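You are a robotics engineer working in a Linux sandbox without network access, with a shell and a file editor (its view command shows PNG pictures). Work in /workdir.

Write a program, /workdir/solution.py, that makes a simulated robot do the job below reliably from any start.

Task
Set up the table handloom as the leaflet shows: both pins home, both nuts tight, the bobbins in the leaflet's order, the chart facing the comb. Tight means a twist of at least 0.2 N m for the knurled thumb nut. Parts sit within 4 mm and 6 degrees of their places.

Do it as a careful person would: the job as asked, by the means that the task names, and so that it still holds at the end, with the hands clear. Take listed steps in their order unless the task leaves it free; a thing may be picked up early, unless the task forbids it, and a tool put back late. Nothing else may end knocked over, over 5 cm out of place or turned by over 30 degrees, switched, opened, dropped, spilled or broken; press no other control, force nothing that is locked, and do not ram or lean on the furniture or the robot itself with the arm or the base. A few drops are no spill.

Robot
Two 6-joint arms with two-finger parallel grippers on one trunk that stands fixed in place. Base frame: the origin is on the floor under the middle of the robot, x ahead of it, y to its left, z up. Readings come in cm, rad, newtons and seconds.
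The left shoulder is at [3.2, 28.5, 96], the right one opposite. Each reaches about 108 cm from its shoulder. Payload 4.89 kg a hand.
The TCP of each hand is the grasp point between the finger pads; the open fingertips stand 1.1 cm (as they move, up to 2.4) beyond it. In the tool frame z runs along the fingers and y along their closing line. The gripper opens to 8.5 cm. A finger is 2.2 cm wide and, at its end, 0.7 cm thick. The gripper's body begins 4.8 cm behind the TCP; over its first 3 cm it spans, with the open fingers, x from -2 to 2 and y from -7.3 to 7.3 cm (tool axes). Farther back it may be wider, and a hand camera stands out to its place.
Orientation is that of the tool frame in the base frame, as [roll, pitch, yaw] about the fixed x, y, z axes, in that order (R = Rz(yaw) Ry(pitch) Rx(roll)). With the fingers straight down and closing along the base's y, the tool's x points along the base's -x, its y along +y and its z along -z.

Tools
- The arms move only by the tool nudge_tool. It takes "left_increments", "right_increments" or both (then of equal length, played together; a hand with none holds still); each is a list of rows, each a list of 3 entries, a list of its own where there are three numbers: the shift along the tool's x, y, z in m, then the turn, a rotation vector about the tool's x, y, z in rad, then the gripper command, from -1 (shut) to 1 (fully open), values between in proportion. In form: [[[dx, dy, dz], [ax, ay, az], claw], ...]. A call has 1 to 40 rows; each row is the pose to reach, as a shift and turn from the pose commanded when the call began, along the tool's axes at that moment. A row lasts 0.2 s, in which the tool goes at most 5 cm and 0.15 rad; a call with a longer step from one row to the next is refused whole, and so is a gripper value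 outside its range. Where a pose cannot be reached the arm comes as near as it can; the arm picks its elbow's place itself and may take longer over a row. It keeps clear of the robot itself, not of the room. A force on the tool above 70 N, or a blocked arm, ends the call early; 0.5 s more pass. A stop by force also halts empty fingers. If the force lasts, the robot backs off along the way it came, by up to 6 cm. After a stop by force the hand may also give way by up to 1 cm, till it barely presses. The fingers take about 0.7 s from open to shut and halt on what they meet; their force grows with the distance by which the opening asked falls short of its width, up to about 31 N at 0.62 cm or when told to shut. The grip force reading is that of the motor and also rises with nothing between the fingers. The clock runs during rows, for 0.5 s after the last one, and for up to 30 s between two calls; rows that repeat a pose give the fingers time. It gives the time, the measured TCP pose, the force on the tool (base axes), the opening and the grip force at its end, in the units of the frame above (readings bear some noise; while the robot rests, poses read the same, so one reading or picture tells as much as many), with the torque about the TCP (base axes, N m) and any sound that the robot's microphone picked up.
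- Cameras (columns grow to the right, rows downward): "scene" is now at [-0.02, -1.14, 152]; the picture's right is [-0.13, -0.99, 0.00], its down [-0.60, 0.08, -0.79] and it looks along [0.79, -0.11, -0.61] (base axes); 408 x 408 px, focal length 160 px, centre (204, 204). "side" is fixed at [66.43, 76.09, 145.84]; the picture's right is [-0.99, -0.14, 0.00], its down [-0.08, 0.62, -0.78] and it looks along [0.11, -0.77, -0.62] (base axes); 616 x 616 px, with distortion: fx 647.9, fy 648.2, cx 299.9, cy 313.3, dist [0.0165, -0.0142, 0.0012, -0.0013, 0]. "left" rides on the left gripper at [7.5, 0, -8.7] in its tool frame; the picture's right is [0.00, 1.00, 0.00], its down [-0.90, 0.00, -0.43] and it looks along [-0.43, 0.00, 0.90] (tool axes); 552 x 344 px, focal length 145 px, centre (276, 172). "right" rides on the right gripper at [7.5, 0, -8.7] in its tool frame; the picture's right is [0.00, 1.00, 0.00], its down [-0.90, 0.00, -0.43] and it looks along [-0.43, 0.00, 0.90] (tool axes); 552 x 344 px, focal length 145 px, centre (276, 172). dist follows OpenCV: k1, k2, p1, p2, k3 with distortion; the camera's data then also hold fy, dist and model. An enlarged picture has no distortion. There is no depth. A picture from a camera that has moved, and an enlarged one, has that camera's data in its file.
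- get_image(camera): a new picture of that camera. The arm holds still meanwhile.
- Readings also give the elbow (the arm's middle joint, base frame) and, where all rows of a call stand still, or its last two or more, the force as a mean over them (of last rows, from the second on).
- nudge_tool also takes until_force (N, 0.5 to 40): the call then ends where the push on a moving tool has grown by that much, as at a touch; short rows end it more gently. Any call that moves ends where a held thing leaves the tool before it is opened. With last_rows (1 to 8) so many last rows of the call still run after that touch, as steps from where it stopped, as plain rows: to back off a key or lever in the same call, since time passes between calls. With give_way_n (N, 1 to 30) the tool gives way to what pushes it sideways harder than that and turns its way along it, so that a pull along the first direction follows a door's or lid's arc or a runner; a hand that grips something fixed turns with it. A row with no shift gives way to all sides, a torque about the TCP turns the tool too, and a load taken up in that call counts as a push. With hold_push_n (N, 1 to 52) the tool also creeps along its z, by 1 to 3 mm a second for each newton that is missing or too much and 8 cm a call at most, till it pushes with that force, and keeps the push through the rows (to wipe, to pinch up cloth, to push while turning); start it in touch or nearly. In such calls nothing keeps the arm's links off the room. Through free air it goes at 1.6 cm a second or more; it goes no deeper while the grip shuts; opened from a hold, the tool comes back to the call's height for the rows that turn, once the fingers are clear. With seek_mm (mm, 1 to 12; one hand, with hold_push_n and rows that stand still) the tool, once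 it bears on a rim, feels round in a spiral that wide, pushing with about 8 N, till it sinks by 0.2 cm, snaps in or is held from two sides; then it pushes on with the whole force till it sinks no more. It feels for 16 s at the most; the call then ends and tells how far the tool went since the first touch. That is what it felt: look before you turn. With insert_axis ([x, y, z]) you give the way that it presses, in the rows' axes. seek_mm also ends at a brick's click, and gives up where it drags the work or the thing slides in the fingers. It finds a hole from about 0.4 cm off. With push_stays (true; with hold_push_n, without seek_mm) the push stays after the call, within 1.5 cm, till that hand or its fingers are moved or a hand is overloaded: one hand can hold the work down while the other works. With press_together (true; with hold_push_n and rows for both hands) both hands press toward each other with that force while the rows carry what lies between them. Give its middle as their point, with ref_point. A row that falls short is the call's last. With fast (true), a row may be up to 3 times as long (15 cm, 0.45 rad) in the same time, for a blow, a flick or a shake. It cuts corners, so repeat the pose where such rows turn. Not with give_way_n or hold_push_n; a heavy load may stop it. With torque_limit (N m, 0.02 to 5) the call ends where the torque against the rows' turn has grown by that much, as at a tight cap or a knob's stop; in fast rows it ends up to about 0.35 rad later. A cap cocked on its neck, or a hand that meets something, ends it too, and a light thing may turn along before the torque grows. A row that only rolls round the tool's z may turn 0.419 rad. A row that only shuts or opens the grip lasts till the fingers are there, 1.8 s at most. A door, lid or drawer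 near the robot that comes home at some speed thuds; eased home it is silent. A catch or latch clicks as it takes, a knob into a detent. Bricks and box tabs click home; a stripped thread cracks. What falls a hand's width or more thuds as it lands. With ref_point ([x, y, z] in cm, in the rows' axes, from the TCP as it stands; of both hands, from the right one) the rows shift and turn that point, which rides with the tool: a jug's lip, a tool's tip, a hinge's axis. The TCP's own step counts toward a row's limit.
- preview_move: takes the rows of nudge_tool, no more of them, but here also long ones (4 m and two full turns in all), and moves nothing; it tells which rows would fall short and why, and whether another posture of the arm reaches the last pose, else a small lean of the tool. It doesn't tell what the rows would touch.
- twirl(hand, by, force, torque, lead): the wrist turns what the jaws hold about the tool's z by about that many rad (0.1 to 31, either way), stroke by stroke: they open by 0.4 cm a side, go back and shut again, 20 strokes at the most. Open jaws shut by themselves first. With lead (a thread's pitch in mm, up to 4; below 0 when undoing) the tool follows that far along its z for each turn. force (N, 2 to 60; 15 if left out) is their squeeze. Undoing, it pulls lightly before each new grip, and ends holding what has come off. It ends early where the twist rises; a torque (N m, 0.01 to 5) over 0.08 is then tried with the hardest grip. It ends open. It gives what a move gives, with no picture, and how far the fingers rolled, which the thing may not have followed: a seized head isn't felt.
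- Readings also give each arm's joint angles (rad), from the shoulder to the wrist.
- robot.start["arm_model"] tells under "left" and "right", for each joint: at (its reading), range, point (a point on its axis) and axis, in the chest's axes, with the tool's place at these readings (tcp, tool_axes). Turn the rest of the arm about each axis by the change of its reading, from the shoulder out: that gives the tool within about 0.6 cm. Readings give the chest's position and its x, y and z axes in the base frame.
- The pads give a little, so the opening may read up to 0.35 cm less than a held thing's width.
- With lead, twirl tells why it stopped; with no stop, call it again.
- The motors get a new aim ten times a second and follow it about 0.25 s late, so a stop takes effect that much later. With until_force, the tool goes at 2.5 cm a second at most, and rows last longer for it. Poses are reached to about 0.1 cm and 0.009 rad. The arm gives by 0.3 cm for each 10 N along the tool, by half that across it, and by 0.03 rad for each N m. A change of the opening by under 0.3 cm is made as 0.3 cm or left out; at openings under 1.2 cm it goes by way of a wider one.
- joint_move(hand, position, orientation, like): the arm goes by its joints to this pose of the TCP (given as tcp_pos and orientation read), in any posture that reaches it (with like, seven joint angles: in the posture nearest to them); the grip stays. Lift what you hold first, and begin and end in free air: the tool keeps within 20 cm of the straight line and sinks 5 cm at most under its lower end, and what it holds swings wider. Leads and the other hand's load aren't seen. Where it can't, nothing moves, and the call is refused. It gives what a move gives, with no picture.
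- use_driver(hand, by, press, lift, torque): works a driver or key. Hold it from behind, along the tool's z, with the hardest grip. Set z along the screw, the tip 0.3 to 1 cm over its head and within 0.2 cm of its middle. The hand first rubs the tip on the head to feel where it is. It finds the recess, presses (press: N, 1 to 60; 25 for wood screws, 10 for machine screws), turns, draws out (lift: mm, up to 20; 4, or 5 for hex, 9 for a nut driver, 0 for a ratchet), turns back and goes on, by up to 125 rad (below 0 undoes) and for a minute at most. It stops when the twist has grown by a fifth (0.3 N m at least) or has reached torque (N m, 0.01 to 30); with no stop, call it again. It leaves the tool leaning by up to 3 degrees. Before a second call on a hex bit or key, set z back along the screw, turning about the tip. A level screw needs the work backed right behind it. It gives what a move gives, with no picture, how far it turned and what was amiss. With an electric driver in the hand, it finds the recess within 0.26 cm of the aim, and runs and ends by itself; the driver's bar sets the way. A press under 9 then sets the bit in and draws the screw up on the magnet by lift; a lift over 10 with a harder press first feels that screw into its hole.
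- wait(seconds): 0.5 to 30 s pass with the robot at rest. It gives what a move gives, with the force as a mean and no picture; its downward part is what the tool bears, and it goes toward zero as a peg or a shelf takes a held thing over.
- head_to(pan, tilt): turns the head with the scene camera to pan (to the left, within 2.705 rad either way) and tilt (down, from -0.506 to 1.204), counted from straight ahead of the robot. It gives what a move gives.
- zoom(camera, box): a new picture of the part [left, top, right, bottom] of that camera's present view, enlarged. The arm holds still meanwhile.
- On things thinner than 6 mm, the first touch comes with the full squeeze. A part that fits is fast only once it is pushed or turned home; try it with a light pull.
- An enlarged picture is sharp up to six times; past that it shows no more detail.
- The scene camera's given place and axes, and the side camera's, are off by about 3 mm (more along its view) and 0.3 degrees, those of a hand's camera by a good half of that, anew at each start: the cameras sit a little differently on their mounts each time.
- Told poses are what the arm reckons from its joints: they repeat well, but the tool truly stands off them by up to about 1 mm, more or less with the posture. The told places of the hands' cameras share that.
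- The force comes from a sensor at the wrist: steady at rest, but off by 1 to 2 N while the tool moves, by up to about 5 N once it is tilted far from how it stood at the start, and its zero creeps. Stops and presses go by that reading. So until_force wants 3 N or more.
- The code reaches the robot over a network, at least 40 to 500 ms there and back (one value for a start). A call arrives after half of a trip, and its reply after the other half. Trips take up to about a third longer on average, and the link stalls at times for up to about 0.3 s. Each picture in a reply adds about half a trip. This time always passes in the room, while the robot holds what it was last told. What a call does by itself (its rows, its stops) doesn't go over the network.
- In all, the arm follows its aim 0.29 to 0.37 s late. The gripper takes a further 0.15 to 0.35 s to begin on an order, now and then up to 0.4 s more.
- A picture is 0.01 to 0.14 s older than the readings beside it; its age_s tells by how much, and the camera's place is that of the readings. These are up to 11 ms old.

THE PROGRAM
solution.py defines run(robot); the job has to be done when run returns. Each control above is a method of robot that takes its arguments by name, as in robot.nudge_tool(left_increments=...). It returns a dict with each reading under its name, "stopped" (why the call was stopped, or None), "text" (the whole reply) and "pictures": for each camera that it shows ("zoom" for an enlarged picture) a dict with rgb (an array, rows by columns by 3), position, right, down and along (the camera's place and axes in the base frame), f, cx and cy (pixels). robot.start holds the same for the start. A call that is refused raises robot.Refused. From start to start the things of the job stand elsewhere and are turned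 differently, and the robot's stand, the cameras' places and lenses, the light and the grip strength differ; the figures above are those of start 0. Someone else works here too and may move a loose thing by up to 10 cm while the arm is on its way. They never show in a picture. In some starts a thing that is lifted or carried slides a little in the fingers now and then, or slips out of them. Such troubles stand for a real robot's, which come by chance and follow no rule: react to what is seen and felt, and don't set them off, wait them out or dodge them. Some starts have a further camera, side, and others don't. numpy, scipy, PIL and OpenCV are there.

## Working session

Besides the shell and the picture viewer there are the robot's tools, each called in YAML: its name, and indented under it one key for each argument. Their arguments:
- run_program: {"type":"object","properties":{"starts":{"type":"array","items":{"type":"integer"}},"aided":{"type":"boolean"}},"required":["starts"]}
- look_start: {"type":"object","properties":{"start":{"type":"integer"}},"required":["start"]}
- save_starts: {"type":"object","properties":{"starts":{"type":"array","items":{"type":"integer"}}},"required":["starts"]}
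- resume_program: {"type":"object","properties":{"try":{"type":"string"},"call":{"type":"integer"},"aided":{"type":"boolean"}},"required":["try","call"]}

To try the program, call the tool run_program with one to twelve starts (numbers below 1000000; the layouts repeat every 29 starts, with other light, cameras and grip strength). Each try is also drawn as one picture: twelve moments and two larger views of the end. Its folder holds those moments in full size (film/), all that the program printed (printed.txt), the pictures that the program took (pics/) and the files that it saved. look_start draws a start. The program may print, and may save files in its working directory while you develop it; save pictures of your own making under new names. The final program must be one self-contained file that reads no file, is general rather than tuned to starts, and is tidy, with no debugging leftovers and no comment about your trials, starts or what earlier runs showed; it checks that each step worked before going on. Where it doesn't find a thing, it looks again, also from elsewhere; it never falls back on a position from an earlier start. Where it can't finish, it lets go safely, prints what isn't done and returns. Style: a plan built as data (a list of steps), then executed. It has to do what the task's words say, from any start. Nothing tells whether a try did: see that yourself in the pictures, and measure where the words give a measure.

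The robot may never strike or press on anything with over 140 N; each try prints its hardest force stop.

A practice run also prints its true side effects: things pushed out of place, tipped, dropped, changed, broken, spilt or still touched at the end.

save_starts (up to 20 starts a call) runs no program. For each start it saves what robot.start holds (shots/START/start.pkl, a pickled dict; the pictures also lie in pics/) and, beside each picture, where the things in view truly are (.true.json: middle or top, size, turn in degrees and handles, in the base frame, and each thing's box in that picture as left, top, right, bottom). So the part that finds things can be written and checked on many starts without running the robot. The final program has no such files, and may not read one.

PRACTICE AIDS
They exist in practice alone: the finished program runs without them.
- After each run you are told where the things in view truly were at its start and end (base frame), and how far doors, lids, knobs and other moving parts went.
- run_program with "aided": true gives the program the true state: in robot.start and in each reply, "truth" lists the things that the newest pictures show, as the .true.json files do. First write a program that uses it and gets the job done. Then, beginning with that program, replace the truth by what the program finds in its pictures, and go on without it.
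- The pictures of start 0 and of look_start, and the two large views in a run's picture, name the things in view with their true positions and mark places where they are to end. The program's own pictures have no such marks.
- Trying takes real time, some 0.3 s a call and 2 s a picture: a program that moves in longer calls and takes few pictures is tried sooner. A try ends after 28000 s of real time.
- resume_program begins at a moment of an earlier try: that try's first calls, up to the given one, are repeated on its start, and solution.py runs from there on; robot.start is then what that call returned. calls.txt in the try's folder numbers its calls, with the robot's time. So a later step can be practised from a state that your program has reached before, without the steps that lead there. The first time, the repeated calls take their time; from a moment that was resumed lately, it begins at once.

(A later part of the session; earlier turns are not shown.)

```bash
cd /workdir && ls && wc -l src/*.py dev/*.py && nproc
```

```text
bak
dev
old
pics
runs
shots
solution.py
src
start0
v
   204 src/a_geometry.py
   242 src/b_parts.py
   301 src/c_vision.py
   141 src/d_arm.py
   221 src/e_bench.py
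   221 src/f_survey.py
   252 src/g_handling.py
   242 src/h_seats.py
   122 src/i_plan.py
    50 dev/base.py
     6 dev/build.py
    12 dev/collect1.py
    22 dev/collect2.py
    14 dev/d2.py
    18 dev/d3.py
    23 dev/d4.py
    14 dev/d5.py
    12 dev/d6.py
   104 dev/debug.py
    51 dev/dry.py
    21 dev/exp1.py
    18 dev/exp2.py
    16 dev/exp3.py
    27 dev/fake.py
    72 dev/full.py
    41 dev/geo.py
    25 dev/h1.py
    16 dev/h2.py
    43 dev/lib.py
    17 dev/mont.py
    29 dev/probe2.py
    40 dev/probe_lib.py
    12 dev/r1.py
    26 dev/s1.py
     8 dev/s2.py
     6 dev/s3.py
     7 dev/s4.py
     9 dev/s5.py
    32 dev/stub0.py
     2 dev/sub.py
    11 dev/summ.py
    16 dev/t1.py
    31 dev/t2.py
    13 dev/t3.py
    52 dev/t4.py
     9 dev/t5.py
    18 dev/t6.py
    23 dev/t7.py
     7 dev/t8.py
    14 dev/t9.py
     2 dev/upto.py
    28 dev/v.py
     8 dev/x.py
  2971 total
2
```

```bash
cd /workdir && cat src/a_geometry.py src/b_parts.py
```

```text
import functools
import heapq
import itertools
import math
from collections import Counter, namedtuple

import cv2
import numpy as np
from scipy.optimize import linear_sum_assignment
from scipy.spatial import ConvexHull
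from scipy.spatial.transform import Rotation

X, Y, Z = np.eye(3)


class Trouble(Exception):
    """Something did not go as planned; the step may be tried again."""


# ---------------------------------------------------------------- rigid motions (cm, degrees)

def rigid(place=(0, 0, 0), axes=np.eye(3)):
    pose = np.eye(4)
    pose[:3, :3], pose[:3, 3] = axes, place
    return pose


def shift(x=0.0, y=0.0, z=0.0):
    return rigid((x, y, z))


def turn(axis, degrees):
    return rigid(axes=Rotation.from_rotvec(unit(axis) * math.radians(degrees)).as_matrix())


def unit(vector):
    return vector / np.maximum(np.linalg.norm(vector, axis=-1, keepdims=True), 1e-12)


def inverse(pose):
    return rigid(-pose[:3, :3].T @ pose[:3, 3], pose[:3, :3].T)


def carry(pose, points):
    return np.asarray(points, float) @ pose[:3, :3].T + pose[:3, 3]


def from_twist(twist):
    return rigid(twist[:3], Rotation.from_rotvec(twist[3:]).as_matrix())


def to_twist(pose):
    return np.r_[pose[:3, 3], Rotation.from_matrix(pose[:3, :3]).as_rotvec()]


def blend(first, second, share):
    return first @ from_twist(share * to_twist(inverse(first) @ second))


def swing(start, end):
    """The least turn that takes one direction to another."""
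    return turn(np.cross(start, end) + 1e-9 * crosswise(unit(start))[0], angle_between(start, end))


def gap_between(first, second):
    """Distance (cm) and angle (degrees) between two poses."""
    twist = to_twist(inverse(first) @ second)
    return np.linalg.norm(twist[:3]), math.degrees(np.linalg.norm(twist[3:]))


def angle_between(first, second):
    return math.degrees(math.acos(np.clip(unit(first) @ unit(second), -1, 1)))


def heading(vector):
    return math.degrees(math.atan2(vector[1], vector[0]))


def crosswise(axis):
    """Two unit vectors square to the axis and to each other."""
    first = unit(np.cross(axis, np.where(np.abs(axis[..., :1]) < 0.8, X, Y)))
    return first, np.cross(axis, first)


# ---------------------------------------------------------------- shapes

class Shape:
    """A rigid thing made of convex pieces, with the edges that a camera can see on it."""

    def __init__(self, spacing=0.3):
        self.spacing = spacing
        self.pieces, self.skin = [], []
        self.creases, self.lines, self.rings = [], [], []

    def along(self, start, end):
        count = max(1, round(np.linalg.norm(end - start) / self.spacing))
        return start + np.outer((np.arange(count) + 0.5) / count, end - start)

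    def solid(self, corners, edged=True):
        hull = ConvexHull(corners)
        self.pieces.append(np.unique(hull.equations.round(5), axis=0))
        self.skin += [hull.points, hull.points.mean(0)]
        for face, others in enumerate(hull.neighbors):
            for other in others[others > face]:
                flatness = hull.equations[face, :3] @ hull.equations[other, :3]
                start, end = hull.points[np.intersect1d(hull.simplices[face], hull.simplices[other])]
                if flatness < 0.999:
                    self.skin.append(self.along(start, end)[1::2])
                if edged and flatness < 0.94:
                    self.creases += [np.r_[point, unit(end - start)] for point in self.along(start, end)]
        return self

    def box(self, xs, ys, zs, edged=True):
        return self.solid(list(itertools.product(xs, ys, zs)), edged)

    def slab(self, xs, outline, edged=True):
        """An outline in y and z, drawn out along x."""
        return self.solid([(x, y, z) for x in xs for y, z in outline], edged)

    def line(self, start, end):
        start, end = np.array([start, end], float)
        self.lines += [np.r_[point, unit(end - start)] for point in self.along(start, end)]

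    def loop(self, corners):
        for start, end in itertools.pairwise(corners + corners[:1]):
            self.line(start, end)
        return self

    def circle(self, middle, axis, radius, store=None):
        first, second = crosswise(axis)
        count = max(10, round(2 * math.pi * radius / self.spacing))
        for angle in np.arange(count) * 2 * math.pi / count:
            out = first * math.cos(angle) + second * math.sin(angle)
            (self.lines if store is None else store).append(np.r_[middle + radius * out, np.cross(axis, out)])
        return self

    def round(self, origin, axis, profile, rims=()):
        """A turned piece; the profile lists (place along the axis, radius), rims picks its sharp rows."""
        first, second = crosswise(axis)
        spokes = [first * math.cos(a) + second * math.sin(a) for a in np.arange(12) * math.pi / 6]
        self.solid([origin + at * axis + radius * spoke for at, radius in profile for spoke in spokes], False)
        for start, end in itertools.pairwise(np.array(profile, float)):
            if end[0] - start[0] > 0.25:
                slope = (end[1] - start[1]) / (end[0] - start[0])
                self.rings += [np.r_[origin + at * axis, axis, radius, slope] for at, radius in self.along(start, end)]
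        for row in rims:
            self.circle(origin + profile[row][0] * axis, axis, profile[row][1], self.creases)
        return self

    def finish(self):
        faces = max(len(piece) for piece in self.pieces)
        self.planes = np.array([np.pad(piece, ((0, faces - len(piece)), (0, 0)), 'edge') for piece in self.pieces])
        self.skin = np.vstack(self.skin)
        self.low, self.high = self.skin.min(0), self.skin.max(0)
        self.middle = (self.low + self.high) / 2
        self.reach = np.linalg.norm(self.skin - self.middle, axis=1).max()
        creases = np.reshape(self.creases, (-1, 6))
        first, second = crosswise(creases[:, 3:])
        buried = sum(self.clearance(creases[:, :3] + 0.06 * (first * math.cos(a) + second * math.sin(a))) < 0
                     for a in (np.arange(16) + 0.5) * math.pi / 8)
        self.edges = np.vstack([creases[(buried < 8) | ((buried > 8) & (buried < 15))], np.reshape(self.lines, (-1, 6))])
        self.rings = np.reshape(self.rings, (-1, 8))
        return self

    def clearance(self, points):
        """About how far each point lies outside the shape; below zero inside it."""
        return (self.planes[..., :3] @ points.T + self.planes[..., 3:]).max(1).min(0)

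    def room(self, other, pose, enough):
        """The room, up to enough, between the shape and another that stands at this pose in its frame."""
        middle = carry(pose, other.middle)
        if np.linalg.norm(middle - np.clip(middle, self.low, self.high)) > other.reach + enough:
            return enough
        for body, points in ((self, carry(pose, other.skin)), (other, carry(inverse(pose), self.skin))):
            near = points[((points > body.low - enough) & (points < body.high + enough)).all(1)]
            enough = min(enough, body.clearance(near).min(initial=enough))
        return enough

    def hides(self, points, eye):
        """Which points the shape covers for an eye, all in the shape's own frame."""
        rays = eye - points
        nearest = np.clip(((self.middle - points) * rays).sum(1) / (rays ** 2).sum(1), 0, 1)
        near = np.linalg.norm(points + nearest[:, None] * rays - self.middle, axis=1) < self.reach
        height = self.planes[..., :3] @ points[near].T + self.planes[..., 3:] + 0.015
        rate = self.planes[..., :3] @ rays[near].T + 1e-9
        crossing = -height / rate
        enter, leave = np.where(rate < 0, crossing, 0).max(1), np.where(rate > 0, crossing, 1).min(1)
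        near[near] = (np.maximum(enter, 0) < np.minimum(leave, 1)).any(0)
        return near

    def outline(self, eye):
        """Points and directions of the edges and the round silhouettes seen from the eye."""
        middle, axis, radius, slope = np.split(self.rings, [3, 6, 7], axis=1)
        height = ((eye - middle) * axis).sum(1, keepdims=True)
        across = eye - middle - height * axis
        cosine = (radius + slope * height) / np.linalg.norm(across, axis=1, keepdims=True)
        sine = np.sqrt(np.clip(1 - cosine ** 2, 0, 1))
        found = [self.edges]
        for side in (-1, 1):
            out = cosine * unit(across) + side * sine * np.cross(axis, unit(across))
            found.append(np.hstack([middle + radius * out, unit(axis + slope * out)])[sine[:, 0] > 0.3])
        found = np.vstack(found)
        found = found[~self.hides(found[:, :3], eye)]
        return found[:, :3], found[:, 3:]


# ---------------------------------------------------------------- the kit
# Loom frame: origin under the middle of the base, x to the weaver's right, y to the back, z up.

POST_X, PLATE_TOP, SOCKET_TOP, SOCKET_FACE, SLOT_TOP, PIN_Z = 10.5, 1.8, 5.2, 2.58, 3.0, 3.38
COMB_Y, CHART_Y = -5.69, 5.69
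POST_LENGTH, STUD_LENGTH, HOOK_Y, HOOK_SEATS = 20.0, 2.2, 2.08, (6.2, 11.6, 16.6)
PIN_HEAD, PIN_SHANK = 2.4, 5.6
RAIL_THICKNESS, PEG_LENGTH, PEG_XS = 1.2, 2.4, (-7.5, -4.5, -1.5, 1.5, 4.5, 7.5)
NUT_RADIUS, NUT_HEIGHT, BOBBIN_RADIUS, BOBBIN_HEIGHT = 1.3, 1.8, 1.2, 3.6
SQUARE = ((-1, -1), (1, -1), (1, 1), (-1, 1))


def add_pocket(shape, x, y, inner, wall, foot, top):
    """Four walls round an opening whose mouth is chamfered."""
    outer = np.add(inner, wall)
    for side in (-1, 1):
        cuts = [[(side * near, foot), (side * far, foot), (side * far, top), (side * (near + 0.22), top),
                 (side * near, top - 0.25)] for near, far in zip(inner, outer)]
        shape.solid([(x + a, y + b, z) for a, z in cuts[0] for b in (-outer[1], outer[1])], False)
        shape.solid([(x + a, y + b, z) for b, z in cuts[1] for a in (-inner[0], inner[0])], False)
    for half, z in ((outer, top), (outer, foot), (inner, top - 0.25)):
        shape.loop([(x + a * half[0], y + b * half[1], z) for a, b in SQUARE])
    for a, b in SQUARE:
        shape.line((x + a * outer[0], y + b * outer[1], foot), (x + a * outer[0], y + b * outer[1], top))


def base_shape():
    shape = Shape(0.4).box((-13.43, 13.43), (-7.14, 7.14), (0.05, PLATE_TOP - 0.05))
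    for x in (-POST_X, POST_X):
        add_pocket(shape, x, 0, (0.82, 1.52), 1.0, PLATE_TOP - 0.05, SOCKET_TOP)
        for y in (-2.53, 2.53):
            shape.loop([(x + a * 0.46, y, PIN_Z + b * 0.46) for a, b in SQUARE])
    add_pocket(shape, 0, COMB_Y, (1.87, 0.37), 0.5, PLATE_TOP - 0.05, SLOT_TOP)
    add_pocket(shape, 0, CHART_Y, (4.1, 0.26), 0.5, PLATE_TOP - 0.05, SLOT_TOP)
    return shape.finish()


def upright_shape():
    shape = Shape(0.4).box((-0.79, 0.79), (-1.49, 1.49), (0, POST_LENGTH))
    bracket = ((1.49, -1.4), (3.3, -0.6), (3.3, 0), (1.49, 0))
    lip = ((2.66, 0), (3.3, 0), (3.3, 1.3), (3.0, 1.3), (2.66, 0.9))
    for side, z in [(-1, seat) for seat in HOOK_SEATS] + [(1, HOOK_SEATS[1])]:
        for outline in (bracket, lip):
            shape.slab((-0.79, 0.79), [(side * y, z + up) for y, up in outline])
    return shape.round(POST_LENGTH * Z, Z, [(0, 0.29), (STUD_LENGTH - 0.1, 0.29), (STUD_LENGTH, 0.2)], [2]).finish()


def pin_shape():
    """The pin points along y; its origin is in the middle of the head's shoulder."""
    shape = Shape(0.2).box((-0.77, 0.77), (-PIN_HEAD, 0), (-0.77, 0.77))
    sections = ((0, 0.41), (PIN_SHANK - 0.2, 0.41), (PIN_SHANK, 0.22))
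    return shape.solid([(a * half, y, b * half) for y, half in sections for a, b in SQUARE]).finish()


def comb_shape():
    shape = Shape(0.2).box((-1.8, 1.8), (-0.3, 0.3), (0, 3.2))
    return shape.round(0 * Z, Z, [(3.2, 0.6), (4.1, 0.8), (7.75, 0.8), (8.35, 0.5)], [3]).finish()


def chart_shape():
    """The printed face looks along -y."""
    shape = Shape(0.3).box((-3.98, 3.98), (-0.2, 0.2), (0, 10))
    for wide, high in ((3.5, 3.93), (2.47, 2.92)):
        shape.loop([(a * wide, -0.2, 5.63 + b * high) for a, b in SQUARE])
    return shape.loop([(0.93 * (a + b), -0.2, 5.63 + 0.93 * (a - b)) for a, b in SQUARE]).finish()


def spindle(shape):
    return shape.round(0 * X, X, [(-11.9, 0.42), (-11.8, 0.5), (11.8, 0.5), (11.9, 0.42)], [0, 3])


def beam_shape():
    profile = [(-9.55, 0.9), (-9.32, 1.125), (9.32, 1.125), (9.55, 0.9)]
    return spindle(Shape(0.3)).round(0 * X, X, profile, [0, 3]).finish()


def rod_shape():
    shape = spindle(Shape(0.3))
    for start in (-9.55, 9.0):
        shape.round(0 * X, X, [(start, 0.9), (start + 0.55, 0.9)], [0, 1])
    return shape.finish()


def rail_shape():
    shape = Shape(0.3).box((-POST_X, POST_X), (-1.27, 1.27), (0, RAIL_THICKNESS))
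    for x in (-POST_X, POST_X):
        shape.round(x * X, Z, [(0, 1.55), (RAIL_THICKNESS, 1.55)], [0, 1])
        shape.circle(x * X + RAIL_THICKNESS * Z, Z, 0.36)
    for x in PEG_XS:
        shape.round(x * X + RAIL_THICKNESS * Z, Z, [(0, 0.3), (PEG_LENGTH - 0.35, 0.3), (PEG_LENGTH, 0.15)], [2])
    return shape.finish()


def nut_shape():
    return Shape(0.15).round(0 * Z, Z, [(0, NUT_RADIUS), (NUT_HEIGHT, NUT_RADIUS)], [0, 1]).finish()


def bobbin_shape():
    shape = Shape(0.2).round(0 * Z, Z, [(0, BOBBIN_RADIUS), (BOBBIN_HEIGHT, BOBBIN_RADIUS)], [0, 1])
    return shape.circle(BOBBIN_HEIGHT * Z, Z, 0.48).circle(0 * Z, Z, 0.48).finish()


TRAY_FLOOR, TRAY_RIM, RACK_TOP = 0.6, 1.4, 1.6


def tray(xs, ys):
    shape = Shape(0.6).box(xs, ys, (0, TRAY_FLOOR), False)
    for side, inward in ((0, 0.5), (1, -0.5)):
        shape.box((xs[side], xs[side] + inward), ys, (0, TRAY_RIM), False)
        shape.box(xs, (ys[side], ys[side] + inward), (0, TRAY_RIM), False)
        for z in (0.1, TRAY_RIM):
            shape.line((xs[side], ys[0] + 2, z), (xs[side], ys[1] - 2, z))
            shape.line((xs[0] + 2, ys[side], z), (xs[1] - 2, ys[side], z))
    return shape


POCKETS = (('upright', 4.5, 16.23), ('upright', -8.5, 16.23), ('comb', 7.5, 7.73), ('chart', -6.03, 7.73))


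def holder_tray_shape():
    """The tray of the small parts, with pockets for those that stand on end."""
    shape = tray((-13.4, 13.45), (-10.3, 20.55))
    sizes = {'upright': ((0.85, 1.55), 0.95, 2), 'comb': ((1.87, 0.37), 0.5, 1.2), 'chart': ((4.1, 0.26), 0.5, 1.2)}
    for name, x, y in POCKETS:
        inner, wall, height = sizes[name]
        add_pocket(shape, x, y, inner, wall, TRAY_FLOOR, TRAY_FLOOR + height)
    return shape.finish()


def rack_tray_shape():
    """The tray of the long parts, which lie along y between the lugs of two bars."""
    shape = tray((-15, 11.95), (-15.35, 15.35))
    for y in (-6, 6):
        shape.box((-13.5, 10.5), (y - 0.5, y + 0.5), (TRAY_FLOOR, RACK_TOP))
        shape.box((-6.6, 9.5), (y - 0.45, y + 0.45), (RACK_TOP + 0.1, RACK_TOP + 0.6), False)
    return shape.finish()


def on_sheet(x, y):
    """A point of the leaflet's leaning sheet, from the middle of its lower edge."""
    return (x, 0.5 * y, 0.7 + 0.866 * y)


def on_plan(x, y):
    """Where a point of the loom is drawn in the leaflet's view from above."""
    return on_sheet(15.15 + x / 3, 4.5 + y / 3)


def leaflet_shape():
    shape = Shape(1.2).slab((-21, 21), [on_sheet(0, 0)[1:], on_sheet(0, 29.7)[1:], (18, 0), (0, 0)], False)
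    shape.loop([on_sheet(21 * a, 14.85 * (1 + b)) for a, b in SQUARE])
    shape.spacing = 0.3
    return shape.loop([on_plan(13.43 * a, 7.2 * b) for a, b in SQUARE]).finish()


# ---------------------------------------------------------------- kinds of things: how they lie and can be held
# Twins are the turns that leave a thing as it was; tugs are grips that will do to slide it, but not to lift it.

WIDEST = 8.5
Grip = namedtuple('Grip', 'pose width cost press', defaults=[0.0])
Kind = namedtuple('Kind', 'name shape twins keys grips rests tugs', defaults=[()])


def fingertip(gap):
    """How far the fingertips stand beyond the TCP."""
    return math.sqrt(5.715 ** 2 - (gap / 2 - 0.49) ** 2) - 3.3


def grips_at(point, closing, width, cost=0.0, depths=(1.0, 0.5), leans=range(0, 360, 15)):
    """Tool poses that shut on a point of a part, from all round the closing line and to several depths."""
    found = []
    for across, lean, (rank, depth) in itertools.product((closing, -closing), leans, enumerate(depths)):
        ahead = carry(turn(closing, lean), X if closing[2] else -Z)
        axes = np.column_stack([np.cross(across, ahead), across, ahead])
        found.append(Grip(rigid(point, axes) @ shift(z=depth - fingertip(width)), width, cost + 0.3 * rank))
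    return found


def spins(axis, step):
    return [turn(axis, angle) for angle in range(0, 360, step)]


def spindle_kind(name, shape, width, depths, tugs=()):
    twins = [end @ spin for end in spins(Z, 180) for spin in spins(X, 15)]
    grips = [grip for x in (0, 3.2, 6.5) for grip in grips_at(x * X, Y, width, x / 8, depths, (0, -20, 20, -40, 40))]
    return Kind(name, shape, twins, [-11.9 * X, 11.9 * X], grips, [np.eye(4)],
                [*grips_at(10.9 * X, Y, 1.0, 0, (0.6, 0.3, 0.15), (0,)), *tugs])


def rail_grips(x):
    """Across the head rail's width; for a rail that has rolled over, across its corners or by an edge."""
    middle, cost, tilts = np.array([x, 0, RAIL_THICKNESS / 2]), x / 6, (0, -20, 20)
    grips = grips_at(middle, Y, 2.54, cost, (1.2, 0.8, 0.4), tilts + (-40, 40, 160, 180, 200))
    for roll in (-25, 25):
        grips += [grip._replace(pose=shift(*middle) @ turn(X, roll) @ grip.pose)
                  for grip in grips_at(0 * X, Y, 2.7, cost + 2, (0.7, 0.4), np.add(tilts, 180))]
    for roll in (-90, 90):
        grips += [grip._replace(pose=shift(*middle) @ turn(X, roll) @ grip.pose)
                  for grip in grips_at(0.95 * Z, Y, RAIL_THICKNESS, cost + 1, (0.5,), tilts)]
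    return grips


SHALLOW = (0.1, -0.25)
UPRIGHT = Kind('upright', upright_shape(), [np.eye(4)], [0 * Z, POST_LENGTH * Z, 3 * Y],
               grips_at(17.4 * Z, X, 1.6) + grips_at(18.4 * Z, X, 1.6, 0.6) + grips_at(14 * Z, X, 1.6, 1)
               + grips_at(19.2 * Z, Y, 3, 1.5) + grips_at(14.05 * Z, Y, 3, 1.5) + grips_at(8.85 * Z, Y, 3, 2)
               + grips_at(14.05 * Z, Y, 3, 3, SHALLOW),
               [np.eye(4), turn(Y, 90), turn(Y, -90)])
PIN = Kind('pin', pin_shape(), spins(Y, 90), [-PIN_HEAD * Y, PIN_SHANK * Y],
           grips_at(-1.45 * Y, X, 1.6, depths=(0.6, 0.3, 0), leans=np.arange(-60, 61, 7.5))
           + [grip for y in (1.5, 3, 4.5) for grip in grips_at(y * Y, X, 0.82, 3 + y / 5, (0.4, 0.15), (0,))]
           + grips_at(1.6 * Y, Y, PIN_HEAD + PIN_SHANK, 5, (0.4, 0.15), (0, -15, 15)), [np.eye(4)])
COMB = Kind('comb', comb_shape(), spins(Z, 180), [-1.8 * X, 1.8 * X, 8 * Z],
            grips_at(5.8 * Z, X, 1.6) + grips_at(5.8 * Z, Y, 1.6, 0.2) + grips_at(6.8 * Z, X, 1.6, 0.6)
            + grips_at(6 * Z, X, 1.6, 2, SHALLOW),
            [np.eye(4), turn(X, 90)])
CHART = Kind('chart', chart_shape(), [np.eye(4)], [-4 * X, 4 * X, 10 * Z],
             [grip for x in (0, -2.6, 2.6) for grip in grips_at((x, 0, 8.4), Y, 0.4, abs(x) / 8, (2, 1.2, 0.5))]
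             + grips_at(8.6 * Z, X, 7.96, 5, (1.0,)) + grips_at(4.5 * Z, X, 7.96, 6, (0.5, 0.09), (-90, 90)),
             [np.eye(4), turn(X, 90), turn(X, -90)])
BEAM = spindle_kind('beam', beam_shape(), 2.2, (1.3, 0.8, 0.5))
ROD = spindle_kind('rod', rod_shape(), 1.0, (1.1, 0.75, 0.5, 0.3),
                   [grip._replace(press=0.25) for grip in grips_at((9.275, 0, 0.9), X, 0.55, 1, (0.28,), (0,))])
RAIL = Kind('head rail', rail_shape(), spins(Z, 180), [-POST_X * X, POST_X * X, 3 * Z],
            [grip for x in (0, 3, 6) for grip in rail_grips(x)], [turn(X, roll) for roll in (0, 90, 120, 150, 180)],
            grips_at((1.5, 0, 2.6), Y, 0.6, leans=(0, -20, 20)))
NUT = Kind('nut', nut_shape(), spins(Z, 15), [0 * Z, NUT_HEIGHT * Z],
           grips_at(0.9 * Z, Y, 2.6, depths=(0.5, 0.2, -0.1)), [np.eye(4), turn(X, 90)])
BOBBIN = Kind('bobbin', bobbin_shape(), spins(Z, 15), [0 * Z, BOBBIN_HEIGHT * Z],
              grips_at(2.2 * Z, Y, 2.4, depths=(1.4, 0.9, 0.5, 0.2)), [np.eye(4), turn(X, 90)])
BASE, HOLDER, RACK, LEAFLET = (
    Kind(name, shape, [np.eye(4)], [shape.low, shape.high], [], [np.eye(4)], tugs) for name, shape, tugs in (
        ('base', base_shape(), grips_at((0, COMB_Y, 2.5), X, 4.74, depths=(0.3, -0.1), leans=range(-60, 61, 20))),
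        ('tray', holder_tray_shape(), []), ('rack', rack_tray_shape(), []), ('leaflet', leaflet_shape(), [])))


def misplacement(kind, pose, goal):
    """How far a thing's ends lie from where they belong, whichever way round it lies."""
    keys = np.column_stack([kind.keys, np.ones(len(kind.keys))]).T
    return np.linalg.norm((pose @ np.array(kind.twins) - goal) @ keys, axis=1).max(1).min()
```

```bash
cd /workdir && cat src/c_vision.py
```

```text
# ---------------------------------------------------------------- pictures and model fitting
# A spread is the doubt in a pose: three shifts (cm) and three turns (degrees), in the axes of its anchor.

ON_TABLE = (0.6, 0.6, 0.08, 0.3, 0.3, 3)
ON_LOOM = (0.06, 0.06, 0.04, 0.5, 0.5, 0.7)
IN_HAND = (0.15, 0.05, 0.15, 0.4, 0.8, 0.5)
ROLLED = (0.15, 0.05, 0.15, 1.5, 0.8, 5)
SLID = (0.4, 0.05, 0.4, 0.5, 4, 0.5)
STANDING = (0.3, 0.3, 0.1, 0.12, 0.12, 0.5)
FLAT = (0.6, 0.6, 0.003, 0.01, 0.01, 3)
ASTRAY = (0.6, 0.6, 0.6, 4, 4, 4)
LEVEL = (0.6, 0.6, 0.6, 0.3, 0.3, 4)
HAND_CAMERA = (0.2, 0.2, 0.2, 0.2, 0.2, 0.2)
CALIBRATED = (0.001, 0.001, 0.001, 0.15, 0.15, 0.1)
HEAD_CAMERA = (0.4, 0.4, 0.6, 0.35, 0.35, 0.35)
FAINT, DIRECTIONS = 0.3, 10


def astray(kind):
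    """The spread for a thing that may lie anyhow; a small one shows its tilt too poorly, and is taken as level."""
    return LEVEL if kind.shape.reach < 3 else ASTRAY


class Body:
    """A pose that fitting may move; it rides on its anchor, if it has one."""

    def __init__(self, pose, spread=ASTRAY, shape=None, name='', kind=None):
        self.shape, self.name, self.kind = shape, name, kind
        self.support, self.shown, self.colour, self.elusive = 0.0, 0.0, None, False
        self.way_in, self.origin, self.goal = (3 * Z,), None, None
        self.put(pose, spread)

    @property
    def frame(self):
        return self.anchor.pose if self.anchor else np.eye(4)

    @property
    def pose(self):
        return self.frame @ self.local

    @property
    def middle(self):
        return carry(self.pose, self.shape.middle)

    def put(self, pose, spread, anchor=None, pivot=None):
        self.anchor, self.spread = anchor, np.r_[spread[:3], np.radians(spread[3:])]
        self.pivot = pivot if pivot is not None else self.shape.middle if self.shape else np.zeros(3)
        self.local = self.prior = inverse(self.frame) @ pose

    def chain(self):
        return [self] + (self.anchor.chain() if self.anchor else [])

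    def drift(self):
        return np.r_[carry(self.local, self.pivot) - carry(self.prior, self.pivot),
                     to_twist(self.local @ inverse(self.prior))[3:]]

    def follow(self):
        """Lets the expected pose of a loose thing follow it along the table, at the same height and tilt."""
        x, y, _, _, _, yaw = self.drift()
        pivot = carry(self.prior, self.pivot)
        self.prior = shift(*pivot + (x, y, 0)) @ turn(Z, math.degrees(yaw)) @ shift(*-pivot) @ self.prior

    def nudge(self, twist):
        pivot = carry(self.local, self.pivot)
        self.local = shift(*pivot) @ from_twist(twist) @ shift(*-pivot) @ self.local


def told_pose(picture):
    axes = np.column_stack([picture['right'], picture['down'], picture['along']])
    return rigid(picture['position'], Rotation.from_matrix(axes).as_matrix())


def joined(tiles, axis):
    """Pictures set edge to edge, each as bright as the one before."""
    whole = np.float32(tiles[0])
    for tile in map(np.float32, tiles[1:]):
        gain = np.median((whole.take(-1, axis) + 10) / (tile.take(0, axis) + 10))
        whole = np.concatenate([whole, gain * tile], axis)
    return whole


class Camera:
    """A camera on the head or on a hand; its mount is how it truly sits against its told place."""

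    def __init__(self, robot, name, spread, carrier=None):
        picture = robot.start['pictures'][name]
        self.robot, self.name, self.focal = robot, name, picture['f']
        self.size = np.array(np.shape(picture['rgb'])[1::-1])
        self.place, self.mount = Body(np.eye(4)), Body(np.eye(4), spread)
        self.place.put(told_pose(picture), spread, carrier)

    def picture(self, points, zoom=1):
        """The part of the view that holds these points, in as many tiles as it takes to enlarge it by zoom."""
        local = carry(inverse(self.place.pose), points)
        pixels = np.clip(self.focal * local[:, :2] / np.maximum(local[:, 2:], 1) + self.size / 2, 0, self.size)
        span = np.ptp(pixels, axis=0)
        tile = self.size * np.clip((span / self.size).max(), 1 / 6, 1 / zoom)
        columns, rows = counts = np.ceil(span / tile - 0.05).astype(int).clip(1)
        corner = np.clip(pixels.min(0) + (span - counts * tile) / 2, 0, self.size - counts * tile)
        corners = [corner + tile * (column, row) for row in range(rows) for column in range(columns)]
        tiles = [self.robot.zoom(camera=self.name, box=np.r_[at, at + tile].tolist())['pictures']['zoom'] for at in corners]
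        strips = [joined([each['rgb'] for each in tiles[row * columns:][:columns]], 1) for row in range(rows)]
        return dict(tiles[0], rgb=joined(strips, 0))


class View:
    """A picture, its camera's mount, and the robot's own limbs as they stood in it."""

    def __init__(self, picture, mount, limbs):
        self.told, self.mount, self.limbs = told_pose(picture), mount, limbs
        self.focal, self.centre = picture['f'], np.array([picture['cx'], picture['cy']]) - 0.5
        self.tone = cv2.GaussianBlur(np.sqrt(picture['rgb'] + 6), (0, 0), 0.8)
        self.size = np.array(self.tone.shape[1::-1])

    @property
    def pose(self):
        return self.told @ self.mount.pose

    def project(self, points):
        pose = self.pose
        local = (points - pose[:3, 3]) @ pose[:3, :3]
        return self.focal * local[..., :2] / np.maximum(local[..., 2:], 0.5) + self.centre

    def inside(self, pixels, border=3):
        return ((pixels > border) & (pixels < self.size - 1 - border)).all(-1)

    def sample(self, pixels):
        grid = pixels.reshape(len(pixels), -1, 2).astype(np.float32)
        values = cv2.remap(self.tone, grid, None, cv2.INTER_LINEAR, borderMode=cv2.BORDER_REPLICATE)
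        return values.reshape(pixels.shape[:-1] + (-1,))

    def uncovered(self, points, others):
        free = self.inside(self.project(points))
        for shape, pose in self.limbs + [(other.shape, other.pose) for other in others]:
            back = inverse(pose)
            free[free] = ~shape.hides(carry(back, points[free]), carry(back, self.pose[:3, 3]))
        return free

    def outline(self, shape, pose):
        """The shape's edge points (own frame) that face the camera, and their normals in the picture."""
        eye = self.pose[:3, 3]
        points, directions = shape.outline(carry(inverse(pose), eye))
        step = self.project(carry(pose, points + 0.01 * directions)) - self.project(carry(pose, points))
        keep = np.linalg.norm(step, axis=1) * np.linalg.norm(carry(pose, points) - eye, axis=1) > 0.002 * self.focal
        return points[keep], unit(step[keep])[:, ::-1] * (1, -1)

    def edges_near(self, pixels, normals, span):
        """Offsets along each normal (pixels) and strengths of the four clearest edges within the span."""
        steps = np.arange(-math.ceil(span) - 2, math.ceil(span) + 3)
        line = pixels[:, None] + steps[None, :, None] * normals[:, None]
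        beside = normals[:, None, ::-1] * (1, -1)
        profile = sum(self.sample(line + offset * beside) for offset in (-1.5, 0, 1.5)) / 3
        slope = np.linalg.norm(profile[:, 2:] - profile[:, :-2], axis=2) / 2
        before, middle, after = slope[:, :-2], slope[:, 1:-1], slope[:, 2:]
        peaks = np.where((middle >= before) & (middle > after), middle, 0)
        offsets = steps[2:-2] + 0.5 * (before - after) / np.minimum(before - 2 * middle + after, -1e-6)
        best = np.argsort(-peaks, axis=1)[:, :4]
        return np.take_along_axis(offsets, best, 1), np.take_along_axis(peaks, best, 1)


def rarity(normals):
    """Weights that let a thing's few short edges count beside its many long ones."""
    return 1 / (((normals @ normals.T) ** 8).sum(1) + 8)


class Sighting:
    """The edges of one thing in one view, matched to edges of the picture."""

    def __init__(self, view, thing, others):
        self.view, self.thing = view, thing
        points, normals = view.outline(thing.shape, thing.pose)
        keep = view.uncovered(carry(thing.pose, points), [other for other in others if other is not thing])
        self.points, self.normals = points[keep], normals[keep]
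        self.scale = view.focal / np.linalg.norm(carry(thing.pose, self.points) - view.pose[:3, 3], axis=1)

    def match(self, slack):
        self.pixels = self.view.project(carry(self.thing.pose, self.points))
        self.width = np.maximum(slack * self.scale, 1.0)
        self.offsets, strength = self.view.edges_near(self.pixels, self.normals, min(2.5 * self.width.max(), 60))
        self.trust = strength ** 2 / (strength ** 2 + FAINT ** 2)

    def misses(self):
        """For each edge point: how far the picture's edge lies off (pixels) and how well it fits."""
        moved = ((self.view.project(carry(self.thing.pose, self.points)) - self.pixels) * self.normals).sum(1)
        miss = self.offsets - moved[:, None]
        weight = self.trust * np.exp(-0.5 * (miss / self.width[:, None]) ** 2)
        share = weight ** 2 / (np.sum(weight ** 2, axis=1, keepdims=True) + 1e-12)
        return (share * miss).sum(1), weight.max(1)

    def slopes(self, free):
        """How the edge points move along their normals for a twist of each free body."""
        camera, points = self.view.pose, carry(self.thing.pose, self.points)
        local = carry(inverse(camera), points)
        lateral = (self.normals * local[:, :2]).sum(1) / local[:, 2]
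        pull = self.view.focal / local[:, 2:] * np.column_stack([self.normals, -lateral]) @ camera[:3, :3].T
        movers = [(body, 1, body.frame, carry(body.pose, body.pivot)) for body in self.thing.chain()]
        slopes = np.zeros((len(points), len(free), 6))
        for body, sign, frame, pivot in movers + [(self.view.mount, -1, self.view.told, carry(camera, self.view.mount.pivot))]:
            if body in free:
                slopes[:, free.index(body)] = sign * np.hstack([pull @ frame[:3, :3],
                                                                np.cross(points - pivot, pull) @ frame[:3, :3]])
        return slopes.reshape(len(points), -1)


def adjust(free, seen, views, others, slacks=(0.3, 0.15, 0.08, 0.04)):
    """Moves the free bodies till the edges of the seen things lie on those of the pictures.

    Of each seen thing, shown then tells how much is in view, and support what share of that the pictures bear out."""
    for body in free:
        if body.shape and not body.anchor:
            body.follow()
    stiffness = np.concatenate([body.spread for body in free]) ** -2
    for stage, slack in enumerate(slacks):
        if stage % 2 == 0:
            sightings = [Sighting(view, thing, others) for thing in seen for view in views]
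            sightings = [sighting for sighting in sightings if len(sighting.points)]
        for sighting in sightings:
            sighting.match(slack)
        for _ in range(4):
            matrix, vector = np.diag(stiffness), -stiffness * np.concatenate([body.drift() for body in free])
            for sighting in sightings:
                (miss, weight), slopes = sighting.misses(), sighting.slopes(free)
                weighted = slopes.T * weight / ((0.1 * sighting.scale) ** 2 + 2)
                matrix, vector = matrix + weighted @ slopes, vector + weighted @ miss
            for body, twist in zip(free, np.linalg.solve(matrix, vector).reshape(-1, 6)):
                body.nudge(twist)
    for thing in seen:
        own = [(rarity(each.normals), each.misses()[1]) for each in sightings if each.thing is thing]
        thing.shown = sum(share.sum() for share, _ in own)
        thing.support = sum(share @ weight for share, weight in own) / (thing.shown + 0.2)
    return sightings


class EdgeMap:
    """For each direction, how much more than by chance an edge runs within reach (pixels) of each place of a view."""

    def __init__(self, view, reach, known):
        self.view, self.pool = view, max(1, round(reach / 1.5))
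        unexplained = np.ones(view.tone.shape[:2], np.float32)
        for thing in known:
            cv2.fillConvexPoly(unexplained, cv2.convexHull(np.int32(view.project(carry(thing.pose, thing.shape.skin)))), 0.3)
        gx, gy = (cv2.Sobel(view.tone, cv2.CV_32F, *order, scale=1 / 8) for order in ((1, 0), (0, 1)))
        cosine, sine = (gx * gx - gy * gy).sum(2), 2 * (gx * gy).sum(2)
        power = np.hypot(cosine, sine)
        layers, window = [], np.ones((2 * round(reach) + 1,) * 2, np.uint8)
        for angle in np.arange(DIRECTIONS) * 2 * math.pi / DIRECTIONS:
            hit = np.maximum(2 * (cosine * math.cos(angle) + sine * math.sin(angle)) - power, 0) / (power + FAINT ** 2)
            hit = cv2.dilate(hit, window)[::self.pool, ::self.pool]
            layers.append(np.pad((hit - cv2.blur(hit, (21, 21))) * unexplained[::self.pool, ::self.pool], 1))
        self.height, self.layers = len(layers[0]), np.vstack(layers)

    def echo(self, shape, pose, offsets):
        """How well the shape's edges are borne out when it is shifted from the pose by each offset."""
        points, normals = self.view.outline(shape, pose)
        weights = np.cumsum(rarity(normals[::3]).repeat(3)[:len(normals)])
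        chosen = np.searchsorted(weights, (np.arange(48) + 0.5) / 48 * weights[-1])
        layer = np.round(np.arctan2(normals[chosen, 1], normals[chosen, 0]) / math.pi * DIRECTIONS) % DIRECTIONS
        back = inverse(self.view.pose)
        x, y, depth = np.float32(carry(back @ pose, points[chosen]).T[:, :, None]) + np.float32(back[:3, :3] @ offsets.T)[:, None]
        scale, (cx, cy) = self.view.focal / self.pool / np.maximum(depth, 1), np.float32(self.view.centre / self.pool + 1)
        rows = np.clip(scale * y + cy, 0, self.height - 1) + np.float32(self.height * layer[:, None])
        return cv2.remap(self.layers, scale * x + cx, rows, cv2.INTER_NEAREST).mean(0)


def ways_to_lie(kind, rests, yaws, step):
    """The poses that differ by more than step, each with the thing's middle over the origin and its foot at zero."""
    poses, marks = [], np.full((1, len(kind.keys), 3), 1e3)
    keys = np.array([carry(twin, kind.keys) for twin in kind.twins])
    for rest in rests:
        rest = shift(*-carry(rest, kind.shape.middle)[:2], -carry(rest, kind.shape.skin)[:, 2].min()) @ rest
        for pose in (turn(Z, yaw) @ rest for yaw in yaws):
            if np.linalg.norm(carry(pose, keys)[:, None] - marks, axis=-1).max(-1).min() > step:
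                poses.append(pose)
                marks = np.vstack([marks, carry(pose, keys[:1])])
    return poses


def likely_poses(kind, poses, low, high, step, views, known, count):
    """Of these poses, shifted all over the box from low to high, the count that the views bear out best."""
    middle = (low + high) / 2
    maps = [EdgeMap(view, 0.5 + 0.55 * step * view.focal / np.linalg.norm(middle - view.pose[:3, 3]), known)
            for view in views]
    tiles = [np.array_split(np.arange(start, end, step), math.ceil((end - start) / 32)) for start, end in zip(low[:2], high)]
    heights = np.linspace(low[2], high[2], 1 + round((high[2] - low[2]) / 0.7))
    ranked = []
    for xs, ys in itertools.product(*tiles):
        places = np.stack(np.meshgrid(xs, ys, heights), -1).reshape(-1, 3)
        centre = places.mean(0)
        for pose in poses:
            score = sum(each.echo(kind.shape, shift(*centre) @ pose, places - centre) for each in maps)
            for _ in range(count):
                best = score.argmax()
                ranked.append((score[best], shift(*places[best]) @ pose))
                score[np.abs(places[:, :2] - places[best, :2]).max(1) < 1.5] = -np.inf
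    found = []
    for _, pose in sorted(ranked, key=lambda pair: -pair[0]):
        if len(found) < count and all(misplacement(kind, pose, other) > 2 for other in found):
            found.append(pose)
    return found
```

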